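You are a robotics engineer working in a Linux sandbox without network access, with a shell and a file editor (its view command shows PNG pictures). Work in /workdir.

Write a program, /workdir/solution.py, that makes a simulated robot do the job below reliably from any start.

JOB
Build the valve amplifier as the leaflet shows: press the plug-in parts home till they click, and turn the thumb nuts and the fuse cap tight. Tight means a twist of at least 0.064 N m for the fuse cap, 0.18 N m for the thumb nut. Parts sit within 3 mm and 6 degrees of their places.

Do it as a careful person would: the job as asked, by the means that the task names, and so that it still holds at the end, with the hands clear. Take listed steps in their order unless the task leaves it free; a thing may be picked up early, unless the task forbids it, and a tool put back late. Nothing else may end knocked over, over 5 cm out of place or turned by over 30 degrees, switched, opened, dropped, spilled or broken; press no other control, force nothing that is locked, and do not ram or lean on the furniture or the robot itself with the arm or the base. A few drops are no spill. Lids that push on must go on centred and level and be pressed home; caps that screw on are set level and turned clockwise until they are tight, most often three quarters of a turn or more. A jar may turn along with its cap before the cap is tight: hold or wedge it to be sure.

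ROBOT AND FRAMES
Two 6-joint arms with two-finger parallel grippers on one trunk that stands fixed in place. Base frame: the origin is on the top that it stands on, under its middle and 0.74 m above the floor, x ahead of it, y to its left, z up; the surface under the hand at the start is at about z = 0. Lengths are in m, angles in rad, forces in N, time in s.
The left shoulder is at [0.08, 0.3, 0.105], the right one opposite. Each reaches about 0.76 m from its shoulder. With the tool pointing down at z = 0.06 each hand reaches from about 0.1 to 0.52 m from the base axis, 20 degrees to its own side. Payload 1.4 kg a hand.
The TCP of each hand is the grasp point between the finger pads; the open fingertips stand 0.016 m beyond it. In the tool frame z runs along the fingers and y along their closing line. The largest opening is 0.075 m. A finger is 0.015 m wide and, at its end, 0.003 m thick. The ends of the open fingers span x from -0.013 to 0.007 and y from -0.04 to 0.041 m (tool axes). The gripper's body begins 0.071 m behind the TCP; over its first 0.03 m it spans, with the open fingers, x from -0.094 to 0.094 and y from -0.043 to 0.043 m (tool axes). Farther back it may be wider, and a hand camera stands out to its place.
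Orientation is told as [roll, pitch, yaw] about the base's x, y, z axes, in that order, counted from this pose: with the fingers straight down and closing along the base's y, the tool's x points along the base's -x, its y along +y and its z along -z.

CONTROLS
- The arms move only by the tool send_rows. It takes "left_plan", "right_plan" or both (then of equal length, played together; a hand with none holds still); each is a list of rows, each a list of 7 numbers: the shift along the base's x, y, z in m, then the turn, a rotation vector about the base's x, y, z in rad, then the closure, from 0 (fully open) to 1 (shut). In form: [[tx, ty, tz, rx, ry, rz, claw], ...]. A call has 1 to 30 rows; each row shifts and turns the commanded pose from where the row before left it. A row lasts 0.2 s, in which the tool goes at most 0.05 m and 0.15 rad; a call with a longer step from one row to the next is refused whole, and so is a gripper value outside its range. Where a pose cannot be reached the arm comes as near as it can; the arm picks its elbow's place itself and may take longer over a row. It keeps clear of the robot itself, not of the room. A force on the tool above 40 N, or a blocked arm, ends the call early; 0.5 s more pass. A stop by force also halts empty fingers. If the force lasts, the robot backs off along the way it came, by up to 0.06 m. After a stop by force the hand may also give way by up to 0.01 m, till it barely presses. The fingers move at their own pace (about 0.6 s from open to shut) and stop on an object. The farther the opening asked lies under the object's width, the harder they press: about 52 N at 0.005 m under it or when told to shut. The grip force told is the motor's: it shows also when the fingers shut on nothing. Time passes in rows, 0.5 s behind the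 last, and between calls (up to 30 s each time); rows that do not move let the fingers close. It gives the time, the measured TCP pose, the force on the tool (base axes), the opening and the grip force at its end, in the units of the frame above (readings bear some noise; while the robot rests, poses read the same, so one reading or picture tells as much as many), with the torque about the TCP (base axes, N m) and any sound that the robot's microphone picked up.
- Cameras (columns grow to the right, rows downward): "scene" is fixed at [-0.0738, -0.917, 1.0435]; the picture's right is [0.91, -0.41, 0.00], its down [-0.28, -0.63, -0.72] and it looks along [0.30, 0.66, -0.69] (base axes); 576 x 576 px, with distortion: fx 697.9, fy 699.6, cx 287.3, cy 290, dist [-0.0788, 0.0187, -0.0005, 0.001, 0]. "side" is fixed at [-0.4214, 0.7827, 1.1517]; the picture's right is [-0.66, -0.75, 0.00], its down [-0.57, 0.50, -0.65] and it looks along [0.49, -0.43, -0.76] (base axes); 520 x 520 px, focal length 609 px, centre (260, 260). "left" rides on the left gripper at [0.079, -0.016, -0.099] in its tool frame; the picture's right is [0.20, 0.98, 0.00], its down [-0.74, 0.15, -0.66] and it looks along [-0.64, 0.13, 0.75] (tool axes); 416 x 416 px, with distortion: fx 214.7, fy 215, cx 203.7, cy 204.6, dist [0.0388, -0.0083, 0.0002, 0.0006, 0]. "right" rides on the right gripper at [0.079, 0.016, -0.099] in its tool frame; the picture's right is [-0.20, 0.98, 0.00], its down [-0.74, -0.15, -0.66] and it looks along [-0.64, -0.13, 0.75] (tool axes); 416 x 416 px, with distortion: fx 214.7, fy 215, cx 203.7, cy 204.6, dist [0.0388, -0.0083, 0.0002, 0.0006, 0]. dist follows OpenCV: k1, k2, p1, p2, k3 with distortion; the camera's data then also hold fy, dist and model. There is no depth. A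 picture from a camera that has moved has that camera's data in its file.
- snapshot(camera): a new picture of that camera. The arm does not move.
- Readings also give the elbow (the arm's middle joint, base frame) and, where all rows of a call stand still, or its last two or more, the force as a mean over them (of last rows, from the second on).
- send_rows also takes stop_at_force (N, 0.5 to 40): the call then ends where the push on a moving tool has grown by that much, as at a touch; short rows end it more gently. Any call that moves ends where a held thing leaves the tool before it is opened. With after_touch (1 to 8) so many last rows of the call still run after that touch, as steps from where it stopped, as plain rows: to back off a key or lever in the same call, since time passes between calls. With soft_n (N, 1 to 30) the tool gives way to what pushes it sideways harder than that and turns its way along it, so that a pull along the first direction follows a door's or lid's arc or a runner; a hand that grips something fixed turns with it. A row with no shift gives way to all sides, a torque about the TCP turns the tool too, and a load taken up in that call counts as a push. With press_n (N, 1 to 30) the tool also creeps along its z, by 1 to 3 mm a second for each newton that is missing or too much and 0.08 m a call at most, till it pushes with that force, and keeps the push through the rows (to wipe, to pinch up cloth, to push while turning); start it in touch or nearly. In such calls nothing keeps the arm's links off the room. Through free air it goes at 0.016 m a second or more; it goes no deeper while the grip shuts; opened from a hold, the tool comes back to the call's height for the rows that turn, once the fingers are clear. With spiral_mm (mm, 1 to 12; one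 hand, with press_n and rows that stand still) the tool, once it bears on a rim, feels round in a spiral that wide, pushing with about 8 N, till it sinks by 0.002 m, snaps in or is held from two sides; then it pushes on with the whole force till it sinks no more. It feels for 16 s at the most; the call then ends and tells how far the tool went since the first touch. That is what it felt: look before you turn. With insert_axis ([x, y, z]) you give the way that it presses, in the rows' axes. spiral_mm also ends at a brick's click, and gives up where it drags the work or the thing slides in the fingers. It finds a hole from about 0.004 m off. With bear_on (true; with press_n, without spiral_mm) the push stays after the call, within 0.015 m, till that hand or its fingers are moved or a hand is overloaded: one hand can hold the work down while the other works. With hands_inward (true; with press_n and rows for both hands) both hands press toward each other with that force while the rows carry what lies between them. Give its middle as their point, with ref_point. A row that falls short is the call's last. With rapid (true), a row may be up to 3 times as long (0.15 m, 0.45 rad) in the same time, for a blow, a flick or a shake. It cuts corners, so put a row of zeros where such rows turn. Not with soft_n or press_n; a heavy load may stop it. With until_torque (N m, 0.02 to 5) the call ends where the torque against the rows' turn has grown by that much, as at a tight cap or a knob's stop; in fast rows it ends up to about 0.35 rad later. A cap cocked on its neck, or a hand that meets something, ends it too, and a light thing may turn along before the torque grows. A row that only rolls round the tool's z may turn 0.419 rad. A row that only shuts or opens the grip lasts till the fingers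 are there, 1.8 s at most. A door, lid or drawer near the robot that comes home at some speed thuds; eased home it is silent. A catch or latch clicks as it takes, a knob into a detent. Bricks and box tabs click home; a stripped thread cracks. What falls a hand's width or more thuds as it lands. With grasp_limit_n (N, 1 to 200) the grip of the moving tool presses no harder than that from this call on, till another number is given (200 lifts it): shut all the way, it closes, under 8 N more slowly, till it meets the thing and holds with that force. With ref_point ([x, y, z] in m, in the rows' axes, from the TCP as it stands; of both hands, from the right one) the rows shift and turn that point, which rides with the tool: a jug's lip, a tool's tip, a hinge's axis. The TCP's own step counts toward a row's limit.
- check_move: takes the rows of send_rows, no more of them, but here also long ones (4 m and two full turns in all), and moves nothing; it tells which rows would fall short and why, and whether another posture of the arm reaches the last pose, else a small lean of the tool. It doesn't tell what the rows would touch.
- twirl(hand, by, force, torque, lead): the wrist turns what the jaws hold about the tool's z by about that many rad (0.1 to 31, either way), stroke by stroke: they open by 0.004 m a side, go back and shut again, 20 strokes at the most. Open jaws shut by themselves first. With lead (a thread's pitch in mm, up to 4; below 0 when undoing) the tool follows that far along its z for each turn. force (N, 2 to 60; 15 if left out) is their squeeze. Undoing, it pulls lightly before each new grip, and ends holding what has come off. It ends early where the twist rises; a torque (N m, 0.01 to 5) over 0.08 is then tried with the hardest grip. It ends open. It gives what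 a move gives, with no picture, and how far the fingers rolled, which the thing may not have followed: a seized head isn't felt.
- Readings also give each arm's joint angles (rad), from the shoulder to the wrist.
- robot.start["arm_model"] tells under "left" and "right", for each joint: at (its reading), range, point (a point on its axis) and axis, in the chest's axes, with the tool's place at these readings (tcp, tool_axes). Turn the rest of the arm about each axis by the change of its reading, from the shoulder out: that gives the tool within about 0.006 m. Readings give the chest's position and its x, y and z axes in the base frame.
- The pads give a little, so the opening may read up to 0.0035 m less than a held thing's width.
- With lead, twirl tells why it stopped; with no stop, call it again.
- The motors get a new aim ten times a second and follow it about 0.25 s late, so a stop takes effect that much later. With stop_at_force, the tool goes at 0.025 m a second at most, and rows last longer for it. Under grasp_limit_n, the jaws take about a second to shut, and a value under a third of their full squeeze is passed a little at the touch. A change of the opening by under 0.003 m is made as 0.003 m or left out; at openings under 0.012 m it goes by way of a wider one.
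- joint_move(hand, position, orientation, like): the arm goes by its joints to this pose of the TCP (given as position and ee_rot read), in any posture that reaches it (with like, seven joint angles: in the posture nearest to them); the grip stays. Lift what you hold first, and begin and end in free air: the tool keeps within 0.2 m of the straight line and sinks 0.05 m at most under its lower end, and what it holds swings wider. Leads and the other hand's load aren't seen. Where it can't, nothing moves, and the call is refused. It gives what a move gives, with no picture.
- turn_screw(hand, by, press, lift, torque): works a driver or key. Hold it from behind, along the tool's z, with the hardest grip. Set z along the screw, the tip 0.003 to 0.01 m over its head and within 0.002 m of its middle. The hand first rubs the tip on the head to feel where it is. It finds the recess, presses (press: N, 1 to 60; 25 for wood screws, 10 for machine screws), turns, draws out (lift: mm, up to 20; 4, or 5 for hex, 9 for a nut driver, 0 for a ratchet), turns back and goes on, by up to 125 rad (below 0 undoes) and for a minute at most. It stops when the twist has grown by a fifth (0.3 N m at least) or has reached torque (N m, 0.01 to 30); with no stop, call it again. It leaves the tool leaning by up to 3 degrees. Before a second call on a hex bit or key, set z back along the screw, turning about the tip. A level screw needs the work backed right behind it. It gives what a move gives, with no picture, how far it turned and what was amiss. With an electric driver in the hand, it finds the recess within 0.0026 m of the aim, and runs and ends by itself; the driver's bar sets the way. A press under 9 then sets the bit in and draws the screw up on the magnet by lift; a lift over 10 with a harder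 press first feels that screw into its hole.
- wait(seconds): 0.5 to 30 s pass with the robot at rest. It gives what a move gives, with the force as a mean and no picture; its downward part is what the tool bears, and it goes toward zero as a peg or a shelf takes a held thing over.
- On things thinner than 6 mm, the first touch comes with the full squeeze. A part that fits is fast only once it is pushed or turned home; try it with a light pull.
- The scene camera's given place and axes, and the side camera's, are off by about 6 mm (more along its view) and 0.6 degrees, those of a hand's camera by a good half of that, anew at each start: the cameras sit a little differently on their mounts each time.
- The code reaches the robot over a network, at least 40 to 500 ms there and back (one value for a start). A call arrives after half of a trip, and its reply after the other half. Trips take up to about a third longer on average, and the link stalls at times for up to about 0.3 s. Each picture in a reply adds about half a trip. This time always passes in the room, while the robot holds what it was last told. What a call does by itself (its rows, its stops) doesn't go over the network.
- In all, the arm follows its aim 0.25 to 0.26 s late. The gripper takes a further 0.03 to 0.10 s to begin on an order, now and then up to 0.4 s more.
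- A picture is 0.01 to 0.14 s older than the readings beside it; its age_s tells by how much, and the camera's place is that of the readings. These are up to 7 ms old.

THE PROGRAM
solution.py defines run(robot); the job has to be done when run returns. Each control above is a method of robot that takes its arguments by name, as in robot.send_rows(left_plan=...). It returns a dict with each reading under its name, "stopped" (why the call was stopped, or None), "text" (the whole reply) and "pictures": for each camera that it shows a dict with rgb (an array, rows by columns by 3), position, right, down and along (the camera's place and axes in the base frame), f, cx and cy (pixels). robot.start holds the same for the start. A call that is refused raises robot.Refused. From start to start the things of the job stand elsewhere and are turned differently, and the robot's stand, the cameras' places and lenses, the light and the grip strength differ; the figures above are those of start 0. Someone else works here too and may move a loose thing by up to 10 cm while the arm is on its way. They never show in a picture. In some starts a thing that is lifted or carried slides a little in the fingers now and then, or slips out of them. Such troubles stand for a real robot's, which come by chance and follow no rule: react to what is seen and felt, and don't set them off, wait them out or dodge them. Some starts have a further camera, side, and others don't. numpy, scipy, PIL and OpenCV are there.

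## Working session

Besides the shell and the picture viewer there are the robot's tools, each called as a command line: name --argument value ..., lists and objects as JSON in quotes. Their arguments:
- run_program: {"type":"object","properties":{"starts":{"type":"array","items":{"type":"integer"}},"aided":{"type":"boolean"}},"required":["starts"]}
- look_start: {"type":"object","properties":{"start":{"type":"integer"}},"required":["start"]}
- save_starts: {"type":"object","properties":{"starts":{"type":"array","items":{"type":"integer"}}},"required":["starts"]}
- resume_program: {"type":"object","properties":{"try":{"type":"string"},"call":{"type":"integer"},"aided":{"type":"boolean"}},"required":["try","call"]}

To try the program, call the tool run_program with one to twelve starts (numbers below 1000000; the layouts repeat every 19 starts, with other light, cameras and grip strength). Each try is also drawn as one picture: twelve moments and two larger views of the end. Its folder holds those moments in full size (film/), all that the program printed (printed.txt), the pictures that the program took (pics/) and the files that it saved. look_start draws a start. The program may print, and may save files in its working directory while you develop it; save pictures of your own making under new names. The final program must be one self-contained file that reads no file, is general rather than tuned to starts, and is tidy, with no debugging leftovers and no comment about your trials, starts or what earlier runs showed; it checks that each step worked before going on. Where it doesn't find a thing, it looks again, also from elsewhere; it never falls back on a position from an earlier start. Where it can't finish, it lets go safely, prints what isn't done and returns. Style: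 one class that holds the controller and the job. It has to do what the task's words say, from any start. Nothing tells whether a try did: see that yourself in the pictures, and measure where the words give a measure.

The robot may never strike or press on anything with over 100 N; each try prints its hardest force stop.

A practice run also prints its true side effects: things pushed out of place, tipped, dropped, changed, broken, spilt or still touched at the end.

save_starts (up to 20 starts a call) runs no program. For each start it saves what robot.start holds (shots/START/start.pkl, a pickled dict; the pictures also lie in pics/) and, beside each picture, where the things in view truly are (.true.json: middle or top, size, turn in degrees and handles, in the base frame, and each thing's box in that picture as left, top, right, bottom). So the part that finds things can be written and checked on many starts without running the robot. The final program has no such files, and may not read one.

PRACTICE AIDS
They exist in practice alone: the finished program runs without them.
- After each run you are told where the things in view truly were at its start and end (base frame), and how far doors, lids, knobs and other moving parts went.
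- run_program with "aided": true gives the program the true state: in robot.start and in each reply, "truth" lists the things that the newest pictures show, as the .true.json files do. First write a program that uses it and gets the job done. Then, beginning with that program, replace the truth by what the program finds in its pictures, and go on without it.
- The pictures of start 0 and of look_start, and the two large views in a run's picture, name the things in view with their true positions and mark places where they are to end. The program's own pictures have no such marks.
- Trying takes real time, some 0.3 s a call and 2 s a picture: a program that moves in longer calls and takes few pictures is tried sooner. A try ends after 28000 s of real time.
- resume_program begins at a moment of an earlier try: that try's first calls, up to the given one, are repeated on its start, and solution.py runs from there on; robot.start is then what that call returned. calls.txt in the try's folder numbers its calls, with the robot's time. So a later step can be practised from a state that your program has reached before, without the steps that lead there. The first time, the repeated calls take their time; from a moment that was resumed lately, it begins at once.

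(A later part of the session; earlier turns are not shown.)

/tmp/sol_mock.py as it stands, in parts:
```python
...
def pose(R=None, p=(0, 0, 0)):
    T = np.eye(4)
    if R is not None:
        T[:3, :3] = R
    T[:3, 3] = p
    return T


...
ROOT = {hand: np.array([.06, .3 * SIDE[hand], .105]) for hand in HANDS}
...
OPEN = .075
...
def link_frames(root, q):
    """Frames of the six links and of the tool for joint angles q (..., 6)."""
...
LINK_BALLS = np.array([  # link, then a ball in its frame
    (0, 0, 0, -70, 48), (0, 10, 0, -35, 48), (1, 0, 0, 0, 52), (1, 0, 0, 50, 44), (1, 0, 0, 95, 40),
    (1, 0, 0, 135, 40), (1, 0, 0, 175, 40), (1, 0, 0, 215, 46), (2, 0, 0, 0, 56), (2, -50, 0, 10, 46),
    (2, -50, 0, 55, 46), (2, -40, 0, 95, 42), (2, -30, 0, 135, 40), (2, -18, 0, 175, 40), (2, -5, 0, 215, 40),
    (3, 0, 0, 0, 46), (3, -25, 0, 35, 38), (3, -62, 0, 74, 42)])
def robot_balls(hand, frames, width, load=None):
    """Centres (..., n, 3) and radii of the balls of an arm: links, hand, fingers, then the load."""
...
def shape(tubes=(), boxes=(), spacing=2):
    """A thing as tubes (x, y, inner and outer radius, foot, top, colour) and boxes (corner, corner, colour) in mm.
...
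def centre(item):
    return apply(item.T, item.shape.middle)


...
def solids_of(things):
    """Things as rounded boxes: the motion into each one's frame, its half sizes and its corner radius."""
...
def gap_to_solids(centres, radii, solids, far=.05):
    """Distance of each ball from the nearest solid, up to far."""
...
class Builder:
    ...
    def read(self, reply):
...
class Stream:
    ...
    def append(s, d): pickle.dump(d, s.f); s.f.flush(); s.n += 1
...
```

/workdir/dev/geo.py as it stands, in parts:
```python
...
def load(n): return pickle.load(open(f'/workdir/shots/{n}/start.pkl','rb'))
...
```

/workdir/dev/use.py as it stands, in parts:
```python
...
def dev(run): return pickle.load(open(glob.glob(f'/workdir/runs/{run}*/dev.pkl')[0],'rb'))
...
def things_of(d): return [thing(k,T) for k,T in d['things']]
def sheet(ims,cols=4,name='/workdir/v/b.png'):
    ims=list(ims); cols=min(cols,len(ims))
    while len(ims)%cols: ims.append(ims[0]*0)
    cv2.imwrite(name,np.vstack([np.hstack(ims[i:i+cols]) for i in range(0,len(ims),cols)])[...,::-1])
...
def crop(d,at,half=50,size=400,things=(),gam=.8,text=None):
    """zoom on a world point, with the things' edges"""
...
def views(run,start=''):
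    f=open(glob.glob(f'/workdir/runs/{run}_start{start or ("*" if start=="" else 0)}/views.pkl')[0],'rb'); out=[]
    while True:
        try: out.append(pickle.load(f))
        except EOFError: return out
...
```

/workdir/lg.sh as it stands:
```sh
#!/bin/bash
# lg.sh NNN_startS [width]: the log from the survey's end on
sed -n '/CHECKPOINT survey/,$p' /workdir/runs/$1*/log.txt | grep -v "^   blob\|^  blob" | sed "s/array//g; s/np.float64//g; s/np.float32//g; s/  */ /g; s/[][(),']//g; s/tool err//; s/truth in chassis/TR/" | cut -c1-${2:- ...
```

```bash
cd /workdir; cat > /tmp/k5.py <<'E'
exec(open('/workdir/dev/use.py').read())
import re
D=[d for f in sorted(glob.glob('/workdir/runs/029*/probe.pkl')) for d in pickle.load(open(f,'rb'))]
row=np.array([int((re.findall(r'row (\d+):',d[2])+[0])[0]) for d in D]); print(np.bincount(row))
Q=np.array([d[0] for d in D]); y=row>0
root=pose(None,ROOT['left']); F=link_frames(root,Q); C0,R0=robot_balls('left',F,OPEN); n=len(LINK_BALLS); C=C0[:,n:]; R=R0[n:]
base=solids_of([Record(T=np.eye(4),shape=shape([],[((29,y-108,0),(91,y+108,53),'black') for y in (-300,300)]))])
pole=solids_of([Record(T=np.eye(4),shape=shape([(0, 0, 0, 52, 0, 45, "black"), (0, 0, 0, 40, 45, 110, "black"), (-22, 0, 0, 38, 110, 200, "black"),(-65, 0, 0, 45, 200, 330, "black"), (-140, 0, 0, 75, 330, 900, "black")]))])
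gb=gap_to_solids(C,R,base,.2).min(1); gp_=gap_to_solids(C0,R0,pole,.2); gp=gp_.min(1)
own=(np.linalg.norm(C[:,:,None]-C0[:,None,:12],axis=-1)-R[:,None]-R0[:12]).min((1,2))
for i in np.nonzero(y&(gb>.003)&(own>.012))[0]: print(row[i],'base %.0f pole %.0f own %.0f'%(gb[i]*1e3,gp[i]*1e3,own[i]*1e3),gp_[i].argmin(),C0[i,gp_[i].argmin()]*1e3,Q[i].round(2).tolist())
print(np.sort(gp[~y])[:20]*1e3)
for t in (0,.004,.008,.012,.016,.02):
    m=(gb>.002)&(row!=5)&(row!=6); s=m&(own>t)&(own<=t+.004); print(t,s.sum(),y[s].sum())
print([round(pickle.load(open(f'/workdir/dev/states/{L}.pkl','rb'))['things'][2]['T'][1,3]*1e3) for L in range(19)])
E
timeout 500 python3 /tmp/k5.py
```

```text
[1572    0    0    0    0    2    1  105]
7 base 20 pole 168 own 13 8 [-19.9 273.5 347.6] [0.32, -0.41, 2.71, 0.86, 0.41, 1.72]
6 base 28 pole 9 own 61 71 [ 8.2 61.9 98.3] [-2.16, -0.17, 2.45, 0.92, 0.51, 1.12]
7 base 33 pole 0 own 72 74 [ 6.  42.  51.3] [-1.31, -0.44, 2.63, 0.64, -0.41, -1.32]
5 base 33 pole 13 own 40 17 [-108.6   90.1  208.6] [-2.25, -0.19, 2.32, 1.05, 0.29, 0.59]
7 base 11 pole 94 own 32 17 [135.7 109.4 131.5] [-1.19, -0.28, 2.72, 0.81, 0.65, 1.42]
7 base 10 pole 111 own 16 35 [ 67.4 155.4 150.3] [-0.37, -0.66, 2.75, 0.82, -0.42, -0.97]
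5 base 30 pole 6 own 59 17 [-101.4   82.9  184.8] [-2.21, -0.14, 2.38, 0.96, 0.34, 0.92]
[0.2 0.6 0.8 1.2 1.8 3.1 3.1 3.6 3.7 4.  4.4 4.4 4.5 4.8 4.9 5.1 5.1 5.4 5.5 5.8]
0 49 8
0.004 72 5
0.008 65 1
0.012 63 1
0.016 76 1
0.02 63 0
[0, 0, 0, 0, 0, -260, -170, -260, 0, 0, 220, -180, 90, -140, -290, -180, -90, 30, 50]
```

```bash
cd /workdir; ./lg.sh 028_start63 190 | sed -n '/capacitor 0/,$p' | grep -v "^ in hand\|^ sight\|CHECKPOINT\|^ fits\|^ TR" | sed 's/^\(-\?[0-9.]*N [-0-9. N]*\)/RUB /' | cut -c1-200 | head -150
```

```text
===== capacitor 0 t 1140.8
 route capacitor left 0.2
 ends capacitor 1.3285161265907788
 route capacitor left 0.2
 locate capacitor 1.08 1.0
 pick fit capacitor  0. -0. -0.4 0.5 -0.2 -0.1 0.62 116
TROUBLE n 616 the right hand missed the capacitor do_step do_step fetch hand_over close_on
 spot capacitor 0.3 1
===== capacitor 0 t 1192.2
 route capacitor left 0.1
 locate capacitor 0.94 1.0
 pick fit capacitor -0. 0. -8.2 7.9 2.2 0.1 0.43 182
 bring capacitor 0.2
set down n 652 mid  1.8 0.1 88.7 TR None F -2.1 -1.6 8.7 M -10. 21. -4. w 33.7 stops so far: 1 the hardest at 48 N
RUB 
 bring capacitor 0.2
set down n 679 mid  2.4 2.5 88.  TR None F 1.2 0.2 5.7 M -18. 3. -2. w 33.7 stops so far: 1 the hardest at 48 N
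RUB felt True n 686 mid -1.8 -1. 80.2 TR None F 2.3 1.4 7.5 M -2. 10. -2. w 33.7 stops so far: 1 the hardest at 48 N
press 12 n 687 mid -0.8 0.5 80.  TR None F -3.6 1. 5.5 M  7. 13. 1. w 33.7 stops so far: 1 the hardest at 48 N
press 17 n 688 mid -0.6 -0.1 78.8 TR None F  0.2 3.2 11.  M  8. 14. 3. w 33.7 stops so far: 1 the hardest at 48 N
press 22 n 689 mid -0.1 0.8 77.4 TR None F  0.8 3.2 19.5 M  3. 25. 0. w 33.7 heard: snap stops so far: 1 the hardest at 48 N
 -457. -33. 18. 90 158.0 0.0 0.035
===== capacitor 1 t 1293.3
 route capacitor left 2.0
 ends capacitor 1.2081870779427297
 route capacitor left 1.9
 locate capacitor 1.43 1.0
 pick fit capacitor  0. 0. 1.7 -0.7 0.9 -0.5 0.48 122
 bring capacitor 0.3
set down n 731 mid -1. -2.6 86.5 TR None F -6.1 -1.6 7.9 M  -3. 23. -11. w 33.7 stops so far: 1 the hardest at 48 N
RUB felt True n 737 mid  2.8 3. 78.2 TR None F 1.4 1.9 9.8 M -3. 11. -2. w 33.7 stops so far: 1 the hardest at 48 N
press 12 n 738 mid  1.7 1. 78.4 TR None F -3.1 -3.6 4.1 M -15. -17. 4. w 33.7 stops so far: 1 the hardest at 48 N
press 17 n 739 mid  1.8 0.7 77.8 TR None F  0.3 1. 10.6 M -21. -14. -6. w 33.7 stops so far: 1 the hardest at 48 N
press 22 n 740 mid  1.6 0.4 77.5 TR None F -0.9 -2.5 11.5 M -19. -25. 5. w 33.7 stops so far: 1 the hardest at 48 N
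press 26 n 741 mid  2.2 0.1 76.7 TR None F -0.3 -1.3 16.5 M -23. -33. 0. w 33.7 stops so far: 1 the hardest at 48 N
press 15 n 756 z 119.9 F  1.8 0.3 15.8 clicked False
press 21 n 757 z 118.5 F  2.5 0.5 20.1 clicked True
 -62. 12. 78. 0 -107.0 0.052 0.104
===== input valve 0 t 1400.5
 route input valve left 0.3
 ends input valve 1.5120962608281834
 route input valve left 0.2
 locate input valve 1.82 1.0
 pick fit input valve  0. 0. 0.7 -2.5 1.5 -0.  0.54 81
 bring input valve 0.2
set down n 798 mid  2.4 1.2 79.7 TR None F  2.4 1.4 12.5 M -9. 4. -4. w 20.1 stops so far: 1 the hardest at 48 N
RUB 
press 12 n 815 mid  1.4 0.9 79.8 TR None F 1.7 0.2 8.9 M -3. 2. 1. w 20.1 stops so far: 1 the hardest at 48 N
press 17 n 816 mid  2. 1. 78.8 TR None F  1.5 -1.1 17.6 M 13. 15. 4. w 20.1 stops so far: 1 the hardest at 48 N
press 22 n 817 mid  1.7 1.3 78.2 TR None F -5.7 -0.5 14.3 M  15. -22. 4. w 20.1 heard: snap stops so far: 1 the hardest at 48 N
  29. -45. 80. 0 -39.0 0.053 0.107
===== input valve 1 t 1513.6
 route input valve None inf
 ends input valve 2.003176570908432
 route input valve None inf
 relay input valve right 0.3
 locate input valve 1.84 0.87
 pick fit input valve  0. 0. 1.4 1.4 -0.6 -0.2 0.40 75
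 spot input valve 0.2 19
 route input valve left 0.2
 locate input valve -1.73 1.0
TROUBLE n 841 the input valve is not where it was do_step do_step fetch pick_up
===== input valve 1 t 1576.4
 route input valve left 0.1
 ends input valve 1.0841550467060834
 route input valve left 0.1
 locate input valve 1.75 1.0
 pick fit input valve -0. -0. -0.9 -1.4 1.9 0.1 0.42 85
 bring input valve 0.2
set down n 889 mid -2.1 3.6 84.1 TR None F  3.7 2.3 14.9 M 14. 7. -1. w 20.6 stops so far: 1 the hardest at 48 N
RUB felt True n 893 mid  0.5 0.5 79.1 TR None F  2.6 1.7 16.9 M 0. 2. 3. w 20.6 stops so far: 1 the hardest at 48 N
press 12 n 894 mid  0.2 1.9 79.6 TR None F  0. 1.3 11.4 M -6. 15. 0. w 20.6 stops so far: 1 the hardest at 48 N
press 17 n 895 mid -0.7 1.5 79.3 TR None F  2.8 2. 15.6 M -14. 14. 8. w 20.6 stops so far: 1 the hardest at 48 N
press 22 n 896 mid -0.4 1.6 78.1 TR None F  0.4 1.5 20.3 M -13. 14. 3. w 20.6 heard: snap stops so far: 1 the hardest at 48 N
 -29. -45. 80. 0 -177.0 0.053 0.107
===== output valve 0 t 1650.1
 route output valve left 0.8
 ends output valve 1.946539007039694
 route output valve left 0.8
 locate output valve 1.97 1.0
 pick fit output valve -0. -0. 0.5 -0.5 1.7 -0.  0.58 105
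 bring output valve 0.1
set down n 936 mid -0.8 2.7 98.1 TR None F -0.3 1.1 22.7 M 13. 13. -4. w 20.1 stops so far: 1 the hardest at 48 N
RUB felt True n 941 mid  1.5 0. 93.1 TR None F  2.3 1.8 16.1 M -2. 10. -9. w 20.1 stops so far: 1 the hardest at 48 N
press 12 n 942 mid  1.7 0.7 93.5 TR None F -3. 0.8 12.1 M  2. 1. -2. w 20.1 stops so far: 1 the hardest at 48 N
press 17 n 943 mid  1.6 0.7 92.8 TR None F -2.2 -1.6 16.4 M  44. -29. -15. w 20.1 heard: snap stops so far: 1 the hardest at 48 N
  88. -45. 92. 0 12.0 0.053 0.13
===== output valve 1 t 1721.9
 route output valve None inf
 ends output valve 2.1429951696785636
 route output valve None inf
 relay output valve left 1.3
 locate output valve 2.14 1.0
 pick fit output valve -0. 0. 1. -0.4 -2.7 -0.  0.31 104
 spot output valve 0.8 1
 route output valve left 0.8
 locate output valve 1.78 1.0
 pick fit output valve -0. -0. -0.2 0.2 1.2 0.  0.50 104
 bring output valve 0.0
set down n 996 mid -1.3 1. 98.6 TR None F  1.8 1.9 11.5 M -3. 10. 5. w 20.6 stops so far: 1 the hardest at 48 N
RUB felt True n 1001 mid  1.3 -1.5 93.  TR None F  2.2 1.2 13.6 M -11. 9. 5. w 20.6 stops so far: 1 the hardest at 48 N
press 12 n 1002 mid  0.4 -1.3 93.5 TR None F -1.3 -3.2 7.1 M -11. 11. 5. w 20.6 stops so far: 1 the hardest at 48 N
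press 17 n 1003 mid  0.8 -1.2 93.4 TR None F -1.3 -2.6 13.4 M -11. 8. 2. w 20.6 stops so far: 1 the hardest at 48 N
press 22 n 1004 mid  1.1 -0.8 92.6 TR None F -0.3 0.5 17.9 M -10. 14. 1. w 20.6 stops so far: 1 the hardest at 48 N
press 26 n 1005 mid  1.4 -1.1 91.8 TR None F -0.4 0.4 19.  M 13. 45. 5. w 20.6 heard: snap stops so far: 1 the hardest at 48 N
 -88. -45. 92. 0 30.0 0.053 0.13
===== can 0 t 1815.7
 route can left 0.9
 ends can 0.47807062
 ends can 1.3112178
 route can left 0.9
 locate can 1.64 1.0
 pick fit can  0. -0. 1.1 -1.8 0.2 -0.3 0.95 128
 bring can 0.1
set down n 1049 mid  -0.6 1.1 126.3 TR None F 3.1 1.2 2.7 M 1. 8. 4. w 25.3 stops so far: 1 the hardest at 48 N
felt True n 1054 mid -0.3 -0.4 84.4 TR None F  2.7 1.6 15.2 M -10. 7. 2. w 25.3 stops so far: 1 the hardest at 48 N
press 12 n 1055 mid -0.6 0.3 84.9 TR None F -3.9 -1.2 9.7 M -8. 3. -1. w 25.3 stops so far: 1 the hardest at 48 N
press 17 n 1056 mid -0.2 0.3 83.9 TR None F  1.3 0.1 15.7 M  5. 28. 1. w 25.3 heard: snap stops so far: 1 the hardest at 48 N
  29. -45. 84. 0 -67.0 0.059 0.109
===== can 1 t 1896.1
 route can left 1.1
 ends can 1.1253736
 route can left 1.1
 locate can 1.71 1.0
 pick fit can -0. 0. 0.4 -0.2 0.4 0.1 0.86 103
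TROUBLE n 1082 the right hand missed the can do_step do_step fetch hand_over close_on
 spot can 0.0 1
 TEXT n 1088 send_rows stopped in row 5 left hand: the arm was blocked; the commanded pose is now the measured one
===== can 1 t 1953.6
 route can left 1.2
 locate can -0.25 1.0
TROUBLE n 1092 the can is not where it was do_step do_step fetch pick_up
SURVEY {can: -1}
===== can 1 t 2186.4
SURVEY {can: -1}
TROUBLE n 1296 no can is to be seen do_step do_step fetch
===== can 1 t 2387.3
SURVEY {can: -1}
TROUBLE n 1393 no can is to be seen do_step do_step fetch
===== can 1 t 2583.2
SURVEY {can: -1}
TROUBLE n 1494 no can is to be seen do_step do_step fetch
===== can 1 t 2786.1
SURVEY {}
 route can None inf
 relay can left 0.0
 locate can 0.93 1.0
 pick fit can -0. 0. 0. -0.9 0.2 -0.3 0.69 209
 spot can inf 299
 spot can inf 299
```

```bash
cd /workdir; sed -n '606,620p;1072,1092p' runs/028_start63/calls.txt | cut -c1-260; grep -n "in hand\|TROUBLE" runs/028_start63/log.txt | grep -B3 "TROUBLE n \(616\|1082\)"; cat > /tmp/a.py <<'E'
exec(open('/workdir/dev/use.py').read())
V=views('028',63); D=pickle.load(open('/workdir/runs/028_start63/dev.pkl','rb'))['lags']
for l in D:
    if 606<=l['n']<=620 or 1072<=l['n']<=1090: print(l['n'],l['hand'],l['done'],l['load'],(l['err']*1e3).round(),l['F'],l['m1'].round(2).tolist(),l['kw'])
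ims=[]
for d in V:
    if 604<=d['n']<=622 or 1070<=d['n']<=1092:
        a=d['arms'][d['camera']]; th=things_of(d); print(d['n'],d['camera'],a['load'],'w',a['width'])
        k=[t for t in th if t.kind in('capacitor','can')]; t=min(k,key=lambda t:np.linalg.norm(centre(t)-a['tool'][:3,3]))
        ims.append(crop(d,centre(t),90,360,[t]))
sheet(ims,4)
E
python3 /tmp/a.py
```

```text
606 1160.0 s send_rows
607 1161.5 s send_rows
608 1163.3 s send_rows
609 1163.4 s snapshot
610 1169.8 s send_rows
611 1169.8 s snapshot
612 1173.1 s send_rows
613 1175.5 s send_rows
614 1176.5 s send_rows
615 1177.4 s send_rows
616 1178.6 s send_rows
617 1180.2 s wait
618 1181.1 s send_rows
619 1183.9 s send_rows
620 1186.9 s send_rows
1072 1923.6 s send_rows
1073 1925.1 s send_rows
1074 1926.5 s send_rows
1075 1926.5 s snapshot
1076 1929.5 s send_rows
1077 1929.5 s snapshot
1078 1932.8 s send_rows
1079 1935.4 s send_rows
1080 1936.4 s send_rows
1081 1937.4 s send_rows
1082 1938.4 s send_rows
1083 1939.9 s wait
1084 1940.9 s send_rows
1085 1944.4 s send_rows
1086 1947.4 s send_rows
1087 1949.8 s send_rows
1088 1951.5 s send_rows
1089 1952.5 s send_rows
1090 1953.6 s send_rows
1091 1960.5 s send_rows
1092 1960.5 s snapshot
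182:   in hand rectifier [ 0.2 -1.2 -0.  -2.   0.3  0.8] 0.36 96
196:   in hand capacitor [ 0.  -0.9  0.   1.6  0.3  1.8] 0.12 137
197:   in hand capacitor [-0.  -0.2  0.1 -0.6  0.1  0.2] 0.09 143
198:TROUBLE n 616 the right hand missed the capacitor ['do_step', 'do_step', 'fetch', 'hand_over', 'close_on']
--
377:   in hand can [-0.2  0.   0.   0.4  0.3  0.8] 0.60 73
391:   in hand can [-0.  -0.9  0.1  2.5  0.5  0.9] 0.85 66
392:   in hand can [ 0.  -0.4 -0.   1.6 -0.1  1. ] 0.11 65
393:TROUBLE n 1082 the right hand missed the can ['do_step', 'do_step', 'fetch', 'hand_over', 'close_on']
606 left True None [  1.  -2.   4. -14.  -5.  12.] [-3.  -0.2  4. ] [-0.24, 0.74, 1.31, 1.12, 0.28, 1.54] {'rest': 1}
608 left True capacitor [ -3.   3. -22.  46.  26.  -2.] [ 0.1 -0.6 -3.9] [-0.24, 0.71, 1.28, 1.14, 0.25, 1.54] {'rest': 2}
610 left True capacitor [ -7. -24.  38. -37.  -7. -24.] [ 8.7 -3.3  0.8] [-0.53, 0.54, 1.31, 0.82, -0.66, -1.65] {'rest': 1}
612 right True None [-12.  -6.  -4.  19.  14. -14.] [-0.3 -1.7  2.7] [0.18, -0.26, 2.27, 0.06, 0.68, 0.76] {'rest': 2}
613 right True None [ 10.   9.  -5. -27. -11.   7.] [-7.2 -7.7  1. ] [0.26, -0.13, 2.24, -0.04, 0.62, 0.79] {'rest': 1, 'stop_at_force': 25}
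614 right True None [ 1. -4.  4. -9. -3.  1.] [-9.5 -8.1 -0.1] [0.27, -0.12, 2.23, -0.05, 0.61, 0.8] {'rest': 1}
615 right True None [-1. -2.  2.  4.  1.  1.] [-5.2 -6.9 -0.6] [0.27, -0.12, 2.22, -0.06, 0.61, 0.8] {'rest': 1}
619 right True None [  6.   9.   1.  24. -27.  17.] [ 1.5  0.7 -3.3] [-0.5, -0.37, 1.56, 1.14, 0.01, -0.04] {'rest': 0}
620 left True capacitor [ 0. 11. -4. -1. 17.  0.] [0.5 0.2 0.9] [0.4, 0.6, 1.38, 1.33, -0.2, -0.92] {'rest': 0}
1072 left True None [-2.  3. -2.  1.  2.  1.] [ 4.2  6.4 10.8] [-0.25, 0.94, 1.06, 1.12, -0.48, -1.64] {'rest': 1}
1074 left True can [ 11. -10.  -4.  18.  -0.   6.] [ 5.4 -0.1 -2.6] [-0.26, 0.93, 1.0, 1.18, -0.49, -1.65] {'rest': 2}
1076 left True can [ -2.   3. -17.  -1. -10.  -6.] [ 6.7 -3.   0.4] [-0.5, 0.57, 1.29, 0.46, -0.86, -1.63] {'rest': 1}
1078 right True None [ -5.   7.   1. -12.   6.   3.] [ 1.8 -0.2  2.2] [0.15, -0.41, 2.36, -0.19, 0.59, 0.59] {'rest': 2}
1079 right True None [  7.  -0.  -6.  -7. -13.   7.] [-7.4 -3.6 -0.8] [0.23, -0.24, 2.29, -0.29, 0.52, 0.61] {'rest': 1, 'stop_at_force': 25}
1080 right True None [-2. -4.  3.  1.  1. -7.] [-7.1 -4.2 -2.2] [0.23, -0.23, 2.28, -0.29, 0.51, 0.62] {'rest': 1}
1081 right True None [ 5. -0.  3.  0. -7.  0.] [2.1 2.5 0.1] [0.22, -0.23, 2.28, -0.29, 0.52, 0.62] {'rest': 1}
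1085 right True None [-19.  10.   1.  19.   8.  -7.] [-1.1  1.7 -4.9] [-0.48, -0.37, 1.56, 1.14, -0.02, -0.02] {'rest': 0}
1086 left True can [ 10.  30.  21. -31.  11.   9.] [ 2.7 -1.2  1.2] [0.15, -0.45, 2.58, 1.11, -0.49, -1.35] {'rest': 0}
1087 left True can [-12. -14.   3. -84. 246. -23.] [-0.9  1.  27.2] [0.17, -0.3, 2.72, 0.93, -0.73, -1.32] {'pace': 0.2, 'rest': 1}
1088 left False can [ 59.  -7. -19.  13. 190.  49.] [-1.5 -1.7  4.1] [0.09, -0.31, 2.74, 0.84, -0.67, -1.39] {'rest': 1}
1090 left True None [-14. -17.  -7.  20. -17.  -5.] [-3.1 -3.5 -1.7] [0.29, -0.3, 2.62, 1.09, -0.62, -1.16] {}
609 left capacitor w 0.0332
611 left capacitor w 0.0332
1075 left can w 0.0253
1077 left can w 0.0253
1092 left None w 0.0485
```

View /workdir/v/b.png

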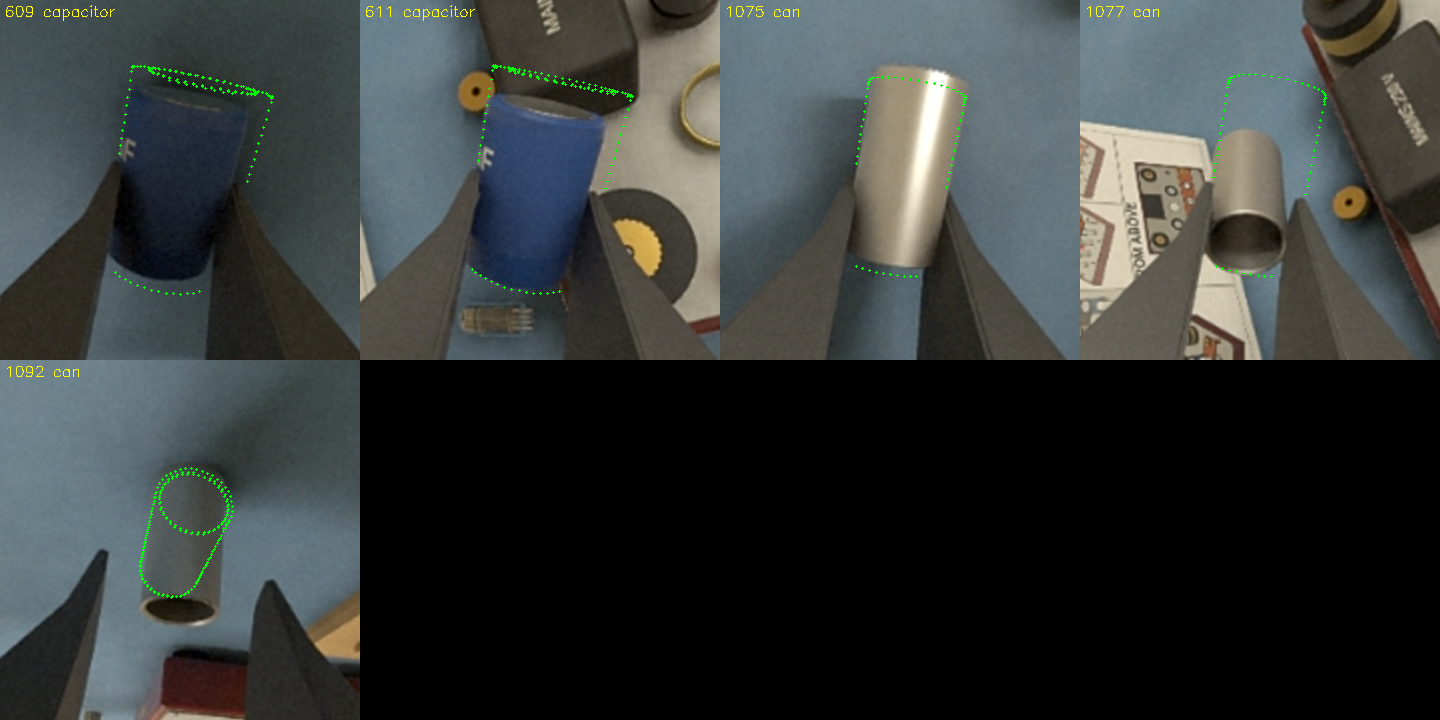

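```bash
cd /workdir; cat src/30_vision.py src/35_find.py
```

```text
# ---------------------------------------------------------------- seeing


def lens_of(picture):
    f = np.array([picture["f"], picture.get("fy", picture["f"])], float)
    return Record(f=f, c=np.array([picture["cx"], picture["cy"]], float),
                  dist=np.array(picture.get("dist", [0] * 5), float))


def given_pose(picture):
    u, _, v = np.linalg.svd(np.array([picture["right"], picture["down"], picture["along"]], float).T)
    return pose(u @ v, picture["position"])


def project(lens, points):
    """Pixels of points in the camera's frame."""
    n = np.clip(points[..., :2] / np.maximum(points[..., 2:], 1e-3), -1.5, 1.5)
    x, y, r2 = n[..., 0], n[..., 1], (n * n).sum(-1)
    k1, k2, p1, p2, k3 = lens.dist
    g = 1 + r2 * (k1 + r2 * (k2 + r2 * k3))
    return np.stack([x * g + 2 * p1 * x * y + p2 * (r2 + 2 * x * x),
                     y * g + p1 * (r2 + 2 * y * y) + 2 * p2 * x * y], -1) * lens.f + lens.c


def rays(lens, pixels):
    """Directions in the camera's frame, with z = 1."""
    K = np.array([[lens.f[0], 0, lens.c[0]], [0, lens.f[1], lens.c[1]], [0, 0, 1]])
    flat = cv2.undistortPoints(np.asarray(pixels, float).reshape(-1, 1, 2), K, lens.dist).reshape(-1, 2)
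    return np.c_[flat, np.ones(len(flat))]


def sample(image, pixels):
    pixels = pixels.astype(np.float32)
    return cv2.remap(image, pixels[..., 0], pixels[..., 1], cv2.INTER_LINEAR, borderMode=cv2.BORDER_CONSTANT)


def free_of(lens, size, centres, radii):
    """Mask of the pixels that none of these balls, given in the camera's frame, hides."""
    steps = np.arange(size // 4) * 4 + 1.5
    directions = unit(rays(lens, np.stack(np.meshgrid(steps, steps), -1))).astype(np.float32)
    distance = np.linalg.norm(centres, axis=1)
    ahead = (distance > 1.6 * radii) & (centres[:, 2] > 0)
    limit = np.sqrt(1 - (radii[ahead] / distance[ahead]) ** 2).astype(np.float32)
    hidden = (directions @ unit(centres[ahead]).T.astype(np.float32) > limit).any(1)
    mask = cv2.resize((~hidden).reshape(len(steps), -1).astype(np.float32), (size, size)) > .7
    return cv2.erode(mask.astype(np.uint8), np.ones((5, 5)), borderValue=0)


def seen_at(view, points):
    """Pixels of points, and whether they lie in the open part of the picture."""
    local = apply(inverse(view.T), points)
    pixels = project(view.lens, local)
    index = np.clip(pixels + .5, 0, len(view.mask) - 1).astype(int)
    return pixels, (local[..., 2] > .02) & (view.mask[index[..., 1], index[..., 0]] > 0)


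def cast_shape(form, origin, d):
    """Where rays first meet a shape, and its colour there; all in the shape's frame."""
    d = np.where(abs(d) < 1e-9, 1e-9, d)
    x, y, inner, outer, z0, z1 = form.tubes.T
    ox, oy, dz = origin[0] - x, origin[1] - y, d[:, 2:]
    a = d[:, :1] ** 2 + d[:, 1:2] ** 2
    nearest = -(ox * d[:, :1] + oy * d[:, 1:2]) / a
    miss = ox * ox + oy * oy - a * nearest ** 2
    end = (np.where(dz < 0, z1, z0) - origin[2]) / dz
    r2 = miss + a * (end - nearest) ** 2
    ends, walls = np.where((r2 < outer ** 2) & (r2 >= inner ** 2), end, np.inf), np.inf
    for r, way in ((outer, -1), (inner, 1)):
        t = nearest + way * np.sqrt(np.maximum(r * r - miss, 0) / a)
        z = origin[2] + t * dz
        walls = np.minimum(walls, np.where((miss < r * r) & (z > z0) & (z < z1), t, np.inf))
    t = (form.boxes - origin) / d[:, None, None]
    enter = t.min(2)
    first = np.where(enter.max(2) < t.max(2).min(2), enter.max(2), np.inf)
    flat = enter.argmax(2) == 2
    hits = np.hstack([ends, np.where(flat, first, np.inf), walls, np.where(flat, np.inf, first)])
    hits[hits <= 0] = np.inf
    return hits.min(1), np.vstack([form.colours[:, 0], form.colours[:, 1]])[hits.argmin(1)]


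def cast(things, origin, d):
    """Depth and colour that rays meet among these things on the mat."""
    depth = np.where(d[:, 2] < 0, -origin[2] / np.minimum(d[:, 2], -1e-9), 9.)
    colour = np.tile(np.array(COLOURS["mat"][0], float), (len(d), 1))
    for item in things:
        to = centre(item) - origin
        near = np.nonzero(to @ to - np.maximum(unit(d) @ to, 0) ** 2 < item.shape.half @ item.shape.half)[0]
        if len(near):
            t, tint = cast_shape(item.shape, apply(inverse(item.T), origin), d[near] @ item.T[:3, :3])
            closer = t < depth[near]
            depth[near[closer]], colour[near[closer]] = t[closer], tint[closer]
    return depth, colour


def edges_of(form, eye):
    """Points on a shape's rims, corners and outlines as seen from eye, and their directions."""
    points, directions = [], []

    def line(a, b):
        count = max(int(np.linalg.norm(b - a) / form.spacing), 1)
        points.append(a + np.outer((np.arange(count) + .5) / count, b - a))
        directions.append(np.tile(unit(b - a), (count, 1)))

    for x, y, inner, outer, z0, z1 in form.tubes:
        for r in (inner, outer) if inner else (outer,):
            a = np.linspace(0, 2 * np.pi, max(int(2 * np.pi * r / form.spacing), 8), endpoint=False)
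            for z in (z0, z1):
                points.append(np.c_[x + r * np.cos(a), y + r * np.sin(a), z + 0 * a])
                directions.append(np.c_[-np.sin(a), np.cos(a), 0 * a])
        away = max(math.hypot(eye[0] - x, eye[1] - y), outer)
        for s in BOTH:
            a = math.atan2(eye[1] - y, eye[0] - x) + s * math.acos(outer / away)
            line(*[np.array([x + outer * math.cos(a), y + outer * math.sin(a), z]) for z in (z0, z1)])
    for box in form.boxes:
        for axis, corner in itertools.product(range(3), itertools.product((0, 1), repeat=3)):
            if corner[axis] == 0 and (corner[2] or box[1, 2] - box[0, 2] > MM):
                a = box[corner, (0, 1, 2)]
                line(a, a + (box[1] - box[0]) * np.eye(3)[axis])
    return np.vstack(points), np.vstack(directions)


def expected_edges(view, item, others):
    """The edges of a thing that should show in a view, with the step in colour across each."""
    eye = view.T[:3, 3]
    points, directions = edges_of(item.shape, apply(inverse(item.T), eye))
    pixels, shown = seen_at(view, apply(item.T, points))
    points, directions, pixels = points[shown], directions[shown], pixels[shown]
    if not len(points):
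        return None
    to_camera = inverse(view.T) @ item.T
    run = unit(project(view.lens, apply(to_camera, points + directions * 1e-4)) - pixels)
    across = np.c_[-run[:, 1], run[:, 0]]
    d = rays(view.lens, [pixels - across, pixels, pixels + across]) @ view.T[:3, :3].T
    depth, colour = cast([item] + others, eye, d)
    step = colour.reshape(3, -1, 3)[2] - colour.reshape(3, -1, 3)[0]
    keep = (depth.reshape(3, -1)[1] > apply(to_camera, points)[:, 2] - 1.5 * MM) & (np.linalg.norm(step, axis=1) > 25)
    return Record(points=points[keep], pixels=pixels[keep], across=across[keep], step=step[keep]) if keep.any() else None


def find_edges(view, edges, reach):
    """For each expected edge, the best match within reach pixels across it, and its weight."""
    s = np.arange(-reach - 1, reach + 1.01, .5)
    profile = sample(view.image, edges.pixels[:, None] + s[:, None] * edges.across[:, None])
    change, s = profile[:, 2:] - profile[:, :-2], s[1:-1]
    g = np.einsum("nsk,nk->ns", change, unit(edges.step))
    g -= .5 * np.sqrt(np.maximum((change ** 2).sum(2) - g * g, 0))
    peak = (g[:, 1:-1] >= g[:, 2:]) & (g[:, 1:-1] > g[:, :-2])
    enough = .35 * np.linalg.norm(edges.step, axis=1)[:, None]
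    score = np.where(peak, np.minimum(g[:, 1:-1], enough) * np.exp(-.5 * (s[1:-1] / reach) ** 2), 0)
    best, row = score.argmax(1) + 1, np.arange(len(g))
    before, at, after = g[row, best - 1], g[row, best], g[row, best + 1]
    offset = s[best] + .25 * (before - after) / np.minimum(before - 2 * at + after, -1e-6)
    found = score.max(1) > 2.5
    return edges.pixels + np.where(found, offset, 0)[:, None] * edges.across, np.clip(at / 12, 0, 1) * found


def fit_edges(item, views, others, pivot, spread, reaches=(6, 4, 2, 2)):
    """Lays a thing's edges on those in the views. It may turn and shift by about spread in the frame pivot.

    Gives the thing's pose, that motion, what the edges tell about it, their number and the share that fits.
    """
    seat, motion = inverse(pivot) @ item.T, np.eye(4)
    prior = 1 / np.square(np.maximum(spread, 1e-7))
    told, share, count = np.zeros((6, 6)), 0, 0
    for reach in reaches:
        moved = Record(shape=item.shape, T=pivot @ motion @ seat)
        matches = [(view, edges, *find_edges(view, edges, reach)) for view in views
                   for edges in [expected_edges(view, moved, others)] if edges]
        for _ in range(3 if matches else 0):
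            slopes, errors, weights = [], [], []
            for view, edges, pixels, weight in matches:
                to_camera = inverse(view.T) @ pivot
                points = apply(motion @ seat, edges.points)
                local = apply(to_camera, points)
                g = edges.across * view.lens.f / local[:, 2:]
                g = np.c_[g, -(g * local[:, :2]).sum(1) / local[:, 2]] @ to_camera[:3, :3]
                slopes.append(np.c_[np.cross(points, g), g])
                errors.append(((pixels - project(view.lens, local)) * edges.across).sum(1))
                weights.append(weight)
            J, e, w = np.vstack(slopes), np.concatenate(errors), np.concatenate(weights)
            share, count = ((w > 0) & (abs(e) < .8)).mean(), len(e)
            w = w / (1 + (4 * e / reach) ** 2)
            told = J.T @ (J * w[:, None])
            motion = from_twist(np.linalg.solve(told + np.diag(prior), J.T @ (w * e) - prior * to_twist(motion))) @ motion
    return Record(T=pivot @ motion @ seat, motion=motion, told=told, share=share, count=count)


def search_edges(view, item, others, pivot, covariance, random):
    """A pose at which a thing's edges roughly meet the picture, among turns and shifts in the frame pivot."""
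    T = item.T
    for blur in (5, 3.5, 2.5, 1.5):
        edges = expected_edges(view, Record(shape=item.shape, T=T), others)
        if not edges:
            break
        some = random.permutation(len(edges.points))[:300]
        points, across, step = apply(inverse(pivot) @ T, edges.points[some]), edges.across[some], edges.step[some]
        tries = random.multivariate_normal(np.zeros(6), covariance, 1200)
        moved = points @ Rotation.from_rotvec(tries[:, :3]).as_matrix().transpose(0, 2, 1) + tries[:, None, 3:]
        pixels = project(view.lens, apply(inverse(view.T) @ pivot, moved))
        smooth = cv2.GaussianBlur(view.image, (0, 0), blur)
        change = sample(smooth, pixels + blur * across) - sample(smooth, pixels - blur * across)
        strength = np.clip((change * step).sum(-1) / (step * step).sum(-1), -.4, .4) * sample(view.mask, pixels)
        best = tries[np.argsort(-strength.mean(1))[:30]]
        T = pivot @ from_twist(best[:8].mean(0)) @ inverse(pivot) @ T
        covariance = np.cov(best.T)
    return T


def plane_grid(low, high, cell, z):
    """Points of a level grid; rows run along y and columns along x."""
    x, y = np.meshgrid(np.arange(low[0], high[0], cell), np.arange(low[1], high[1], cell))
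    return np.stack([x, y, z + 0 * x], -1)


def chassis_guesses(view):
    """Likely poses of the chassis in a view from afar, by its pale plate, red rim and black transformer."""
    def features(rgb):
        level = np.log(rgb + 12.)
        return np.stack([level.mean(-1), 2 * (level[..., 0] - level[..., 1]), level[..., 1] - level[..., 2]], -1)

    cell, half = 5 * MM, 44
    grid = plane_grid((-.1, -.65), (.75, .65), cell, PLATE * MM)
    pixels, shown = seen_at(view, grid)
    top = features(sample(view.image, pixels)).astype(np.float32)
    top = np.where(shown[..., None], np.clip(top - np.median(top[shown], 0), -1, 1), 0).astype(np.float32)
    patch = plane_grid((-half * cell,) * 2, ((half + .5) * cell,) * 2, cell, 0).reshape(-1, 3)
    eye = view.T[:3, 3] - (.32, 0, 0)
    found = []
    for yaw in np.arange(0, 360, 5) * DEG:
        _, colour = cast([thing("chassis", turn(Z, yaw))], eye, patch + PLATE * MM * Z - eye)
        model = (features(colour) - features(np.array(COLOURS["mat"][0]))).reshape(2 * half + 1, -1, 3)
        model = np.clip(model, -1, 1).astype(np.float32)
        score = cv2.matchTemplate(top, model - model.mean((0, 1)), cv2.TM_CCORR_NORMED)
        row, column = np.unravel_index(score.argmax(), score.shape)
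        found.append((score.max(), *grid[row + half, column + half, :2], yaw))
    return [planar(*item[1:]) for item in sorted(found, reverse=True)[:4]]



# ---------------------------------------------------------------- telling things by their colours


def tints(rgb):
    """Brightness, redness against green, and greenness against blue, all on a log scale."""
    level = np.log(np.asarray(rgb, np.float32) + 12)
    return np.stack([level.mean(-1), level[..., 0] - level[..., 1], level[..., 1] - level[..., 2]], -1)


MAT = tints(COLOURS["mat"][0])


def mat_tint(image, mask, before):
    """The mat's tint in this picture, or the one from before where too little of it shows."""
    values = tints(image[::4, ::4][mask[::4, ::4] > 0])
    values = values[(abs(values - MAT) < [.7, .2, .18]).all(1) & (values[:, 1:].sum(1) < -.05)]
    return np.median(values, 0) if len(values) > 300 else before


def tints_at(view, pixels):
    """Tints in a view, as they differ from the mat's; the glare on brass counts as brass."""
    rgb = sample(view.image, pixels)
    glare = (rgb[..., 1] > 200) & ((rgb[..., 2] < .8 * rgb[..., 1]) | (rgb[..., 0] > 235))
    return np.where(glare[..., None], tints(COLOURS["gold"][0]) - MAT, tints(rgb) - view.mat)


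def warmth(tint):
    return tint[..., 1] + tint[..., 2]


def unlike_mat(tint):
    return abs(warmth(tint) - .04) > .18


def misfit(tint, colour):
    """How unlikely a surface of this colour is to show this tint."""
    usual = tints(colour) - MAT
    spread = np.float32([.35, .06, .07]) + np.float32([0, .15, .12]) * abs(usual)
    return np.log1p((((tint - usual) / spread) ** 2).sum(-1) / 3) + np.log(spread).sum(-1) / 3


def clarity(eyes, depth, spots):
    """How well things on these spots can be made out from these places, at these depths in the picture."""
    to = eyes - spots
    steep = to[..., 2] / np.linalg.norm(to, axis=-1)
    return np.minimum((.24 / np.maximum(depth, .1)) ** 2, 1) * np.minimum((steep / .75) ** 4, 1)


def clarity_in(view, spots):
    return seen_at(view, spots)[1] * clarity(view.T[:3, 3], apply(inverse(view.T), spots)[..., 2], spots)


def without(view, things):
    """The view with these things masked out."""
    size = len(view.mask)
    steps = np.arange(size // 4) * 4 + 1.5
    d = rays(view.lens, np.stack(np.meshgrid(steps, steps), -1)) @ view.T[:3, :3].T
    bare = (cast(things, view.T[:3, 3], d)[1] == COLOURS["mat"][0]).all(1).reshape(len(steps), -1)
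    bare = cv2.resize(cv2.erode(bare.astype(np.uint8), np.ones((3, 3))), (size, size), interpolation=cv2.INTER_NEAREST)
    return Record(**{**vars(view), "mask": view.mask * bare})


def votes(views, grid, test):
    """By how much the views agree (1) or deny (-1) that the tint at each point passes a test; 0 where none sees it."""
    yes, total = 0, .02
    for view in views:
        weight = clarity_in(view, grid)
        yes, total = yes + weight * (2 * test(tints_at(view, seen_at(view, grid)[0])) - 1), total + weight
    return (yes / total).astype(np.float32)


def best_rectangle(values, grid, size, yaws):
    """Where a rectangle covers the highest values with the lowest round it: how well it does, and its pose."""
    cell = grid[0, 1, 0] - grid[0, 0, 0]
    half = int((np.hypot(*size) / 2 + .02) / cell)
    values = cv2.copyMakeBorder(values, *[half] * 4, cv2.BORDER_CONSTANT)
    patch = plane_grid((-half * cell,) * 2, ((half + .5) * cell,) * 2, cell, 0)
    found = []
    for yaw in yaws:
        beyond = (abs(apply(turn(Z, -yaw), patch)[..., :2]) - np.array(size) / 2).max(-1)
        model = (beyond < 0) / (beyond < 0).sum() - (abs(beyond - .008) < .008) / (abs(beyond - .008) < .008).sum()
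        score = cv2.matchTemplate(values, model.astype(np.float32), cv2.TM_CCORR) / 2
        found.append((score.max(), *grid.reshape(-1, 3)[score.argmax(), :2], yaw))
    return max(found)[0], planar(*max(found)[1:])


def match_colours(item, views, others, reach=0., swing=0., fine=90):
    """Slides a thing by up to reach, and turns it by up to swing, to where the views show its colours best.

    Gives that pose, the area (mm2) by which it explains them better than the other things do alone,
    how much of that area falls on each mm2, and how much of it is in sight.
    """
    middle, radius = centre(item), np.linalg.norm(item.shape.half)
    steps = np.linspace(-reach, reach, 5) if reach else [0]
    motions = np.array([planar(x, y, yaw) for x in steps for y in steps for yaw in (np.linspace(-swing, swing, 3) if swing else [0])])
    motions = pose(None, middle) @ motions @ pose(None, -middle)
    gains, area, seen, total = np.zeros(len(motions)), 1e-9, 0., 1e-9
    for view in views:
        eye = view.T[:3, 3]
        step = np.sqrt(np.prod(np.sort(item.shape.half)[1:]) / fine)
        plane = plane_grid((-1.1 * radius,) * 2, (1.1 * radius,) * 2, step, 0).reshape(-1, 3)
        d = apply(along(middle - eye, middle), plane) - eye
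        depth, colour = cast([item], eye, d)
        d, depth, colour = (values[(colour != COLOURS["mat"][0]).any(1)] for values in (d, depth, colour))
        behind, background = cast(others, eye, d)
        pixels, shown = seen_at(view, (eye + d * depth[:, None]) @ motions[:, :3, :3].transpose(0, 2, 1) + motions[:, None, :3, 3])
        shown &= depth < behind + .01
        if shown.any():
            tint = tints_at(view, pixels)
            weight = clarity(eye, apply(inverse(view.T), middle)[2], middle) + .02
            gains += weight * (step / MM) ** 2 * (shown * (misfit(tint, background) - misfit(tint, colour))).sum(1)
            area += weight * (step / MM) ** 2 * shown.sum(1)
            seen, total = max(seen, shown.mean(1).max()), total + weight
    best = gains.argmax()
    return Record(T=motions[best] @ item.T, gain=gains[best] / total, density=(gains / area)[best], seen=seen)


def blobs(odd, grid):
    """The patches inside the grid that are marked as odd, the largest first: each with its own piece of the grid."""
    count, labels = cv2.connectedComponents(cv2.morphologyEx(odd.astype(np.uint8), cv2.MORPH_OPEN, np.ones((3, 3))))
    found = []
    for label in range(1, count):
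        x, y, width, height = cv2.boundingRect((labels == label).astype(np.uint8))
        piece = np.s_[max(y - 5, 0):y + height + 5, max(x - 5, 0):x + width + 5]
        area = (labels == label).sum() * (grid[0, 1, 0] - grid[0, 0, 0]) ** 2
        if area > 2e-4 and 0 < x < odd.shape[1] - width and 0 < y < odd.shape[0] - height:
            found.append(Record(grid=grid[piece], cells=labels[piece] == label, area=area))
    return sorted(found, key=lambda blob: -blob.area)


def resting_poses(kind, blob):
    """A round part on a blob, where there is room for it: standing, on its head, and lying either way."""
    radius, _, middle = SHAPES[kind].half
    values, poses = blob.cells.astype(np.float32), []
    score, T = best_rectangle(values, blob.grid, (1.7 * radius,) * 2, [0])
    if score > .17:
        poses += [T, T @ shift(z=2 * middle) @ turn(X, np.pi)]
    score, T = best_rectangle(values, blob.grid, (2 * middle, 2 * radius), np.arange(0, 180, 10) * DEG)
    if score > .17:
        poses += [along(way * T[:3, 0], T[:3, 3] + radius * Z, Z) @ shift(z=-middle) for way in BOTH]
    return poses


def best_views(views, at, count=3):
    return sorted(views, key=lambda view: -clarity_in(view, at + .02 * np.array([X, Y, -X, -Y])).sum())[:count]


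def refine(item, views, others, reaches=(.004, .0012)):
    """Moves a thing to where its colours match best, and gives the match."""
    for reach in reaches:
        match = match_colours(item, views, others, reach, 20 * reach * lies(item))
        item.T = match.T
    return match


def identify(blob, kinds, views, others):
    """The part, in its pose, that best explains what the views show at a blob, with its rivals of other kinds; or None."""
    views, solids, rough, fine = best_views(views, blob.grid[blob.cells].mean(0)), solids_of(others), [], []
    for kind in kinds:
        for T in resting_poses(kind, blob):
            item = thing(kind, T)
            odds = 1 if (lies(item) if item.shape.half[2] > .022 else T[2, 2] > .5) else .8
            match = match_colours(item, views, others, .007, .15 * lies(item), 25)
            rough.append((match.gain * odds, odds, thing(kind, match.T)))
    for _, odds, item in sorted(rough, key=lambda entry: -entry[0])[:5]:
        match, balls = refine(item, views, others), balls_of(item)
        if match.density > .75 and match.seen > .6 and match.gain > 400:
            overlaps = gap_to_solids(apply(item.T, balls[:, :3]), balls[:, 3], solids).min() < -.005
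            item.gain, item.density = match.gain * odds * (1 - .2 * overlaps), match.density
            fine.append(item)
    fine.sort(key=lambda item: -item.gain)
    if fine:
        fine[0].rivals = fine[1:]
        return fine[0]
    return None


def turned_round(item):
    """A lying part with its ends exchanged."""
    return thing(item.kind, pose(None, centre(item)) @ turn(Z, np.pi) @ pose(None, -centre(item)) @ item.T)


def top_look(kind, view, T):
    """How much the end of a valve or can, from which T's z points out, looks like its top: no pins, or a lid."""
    if kind == "can":
        a, r = np.meshgrid(np.arange(24) * np.pi / 12, np.array([1, 2.5, 4, 7.5, 9, 10]) * MM)
        face = tints_at(view, seen_at(view, apply(T, np.stack([r * np.cos(a), r * np.sin(a), 0 * a], -1)))[0])
        hole, lid = np.median(face.reshape(2, -1, 3), 1)
        return lid[0] - (hole[0] + warmth(lid)) / 2
    T = along(T[:3, 2], T[:3, 3], view.T[:3, 3] - T[:3, 3])
    strip = plane_grid((-8 * MM, -12 * MM), (8 * MM, 0), MM / 2, 0)[..., [2, 0, 1]]
    level = tints(sample(view.image, seen_at(view, apply(T, strip))[0]))[..., 0]
    lengthwise, crosswise = (abs(v[4:] - 2 * v[2:-2] + v[:-4]).mean() + 1e-4 for v in (level, level.T))
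    return math.log(lengthwise / crosswise)


def ends_of(item):
    """The foot and the top of a round part, as poses whose z points out of it."""
    return item.T @ turn(X, np.pi), item.T @ shift(z=2 * item.shape.middle[2])


def right_way_round(item, views, others):
    """How strongly views of its foot and of its top say that a lying part points as noted; negative for the other way."""
    if item.kind in ("can", "input valve", "output valve"):
        foot, top = (top_look(item.kind, view, T) for view, T in zip(views, ends_of(item)))
        return top - foot
    gains = [refine(either, views, others).gain for either in (item, turned_round(item))]
    return 3 * (gains[0] - gains[1]) / max(*gains, 500)


def table_middle(view):
    """The y of the table's middle, by the mat's colour in a view from afar."""
    grid = plane_grid((TABLE[0, 0], -1.05), (TABLE[1, 0], 1.05), .01, 0)
    pixels, shown = seen_at(view, grid)
    rows = (shown * (.8 - unlike_mat(tints_at(view, pixels)))).sum(1)
    return grid[np.convolve(rows, np.ones(round(200 * TABLE[1, 1])), "valid").argmax(), 0, 1] + TABLE[1, 1]
```

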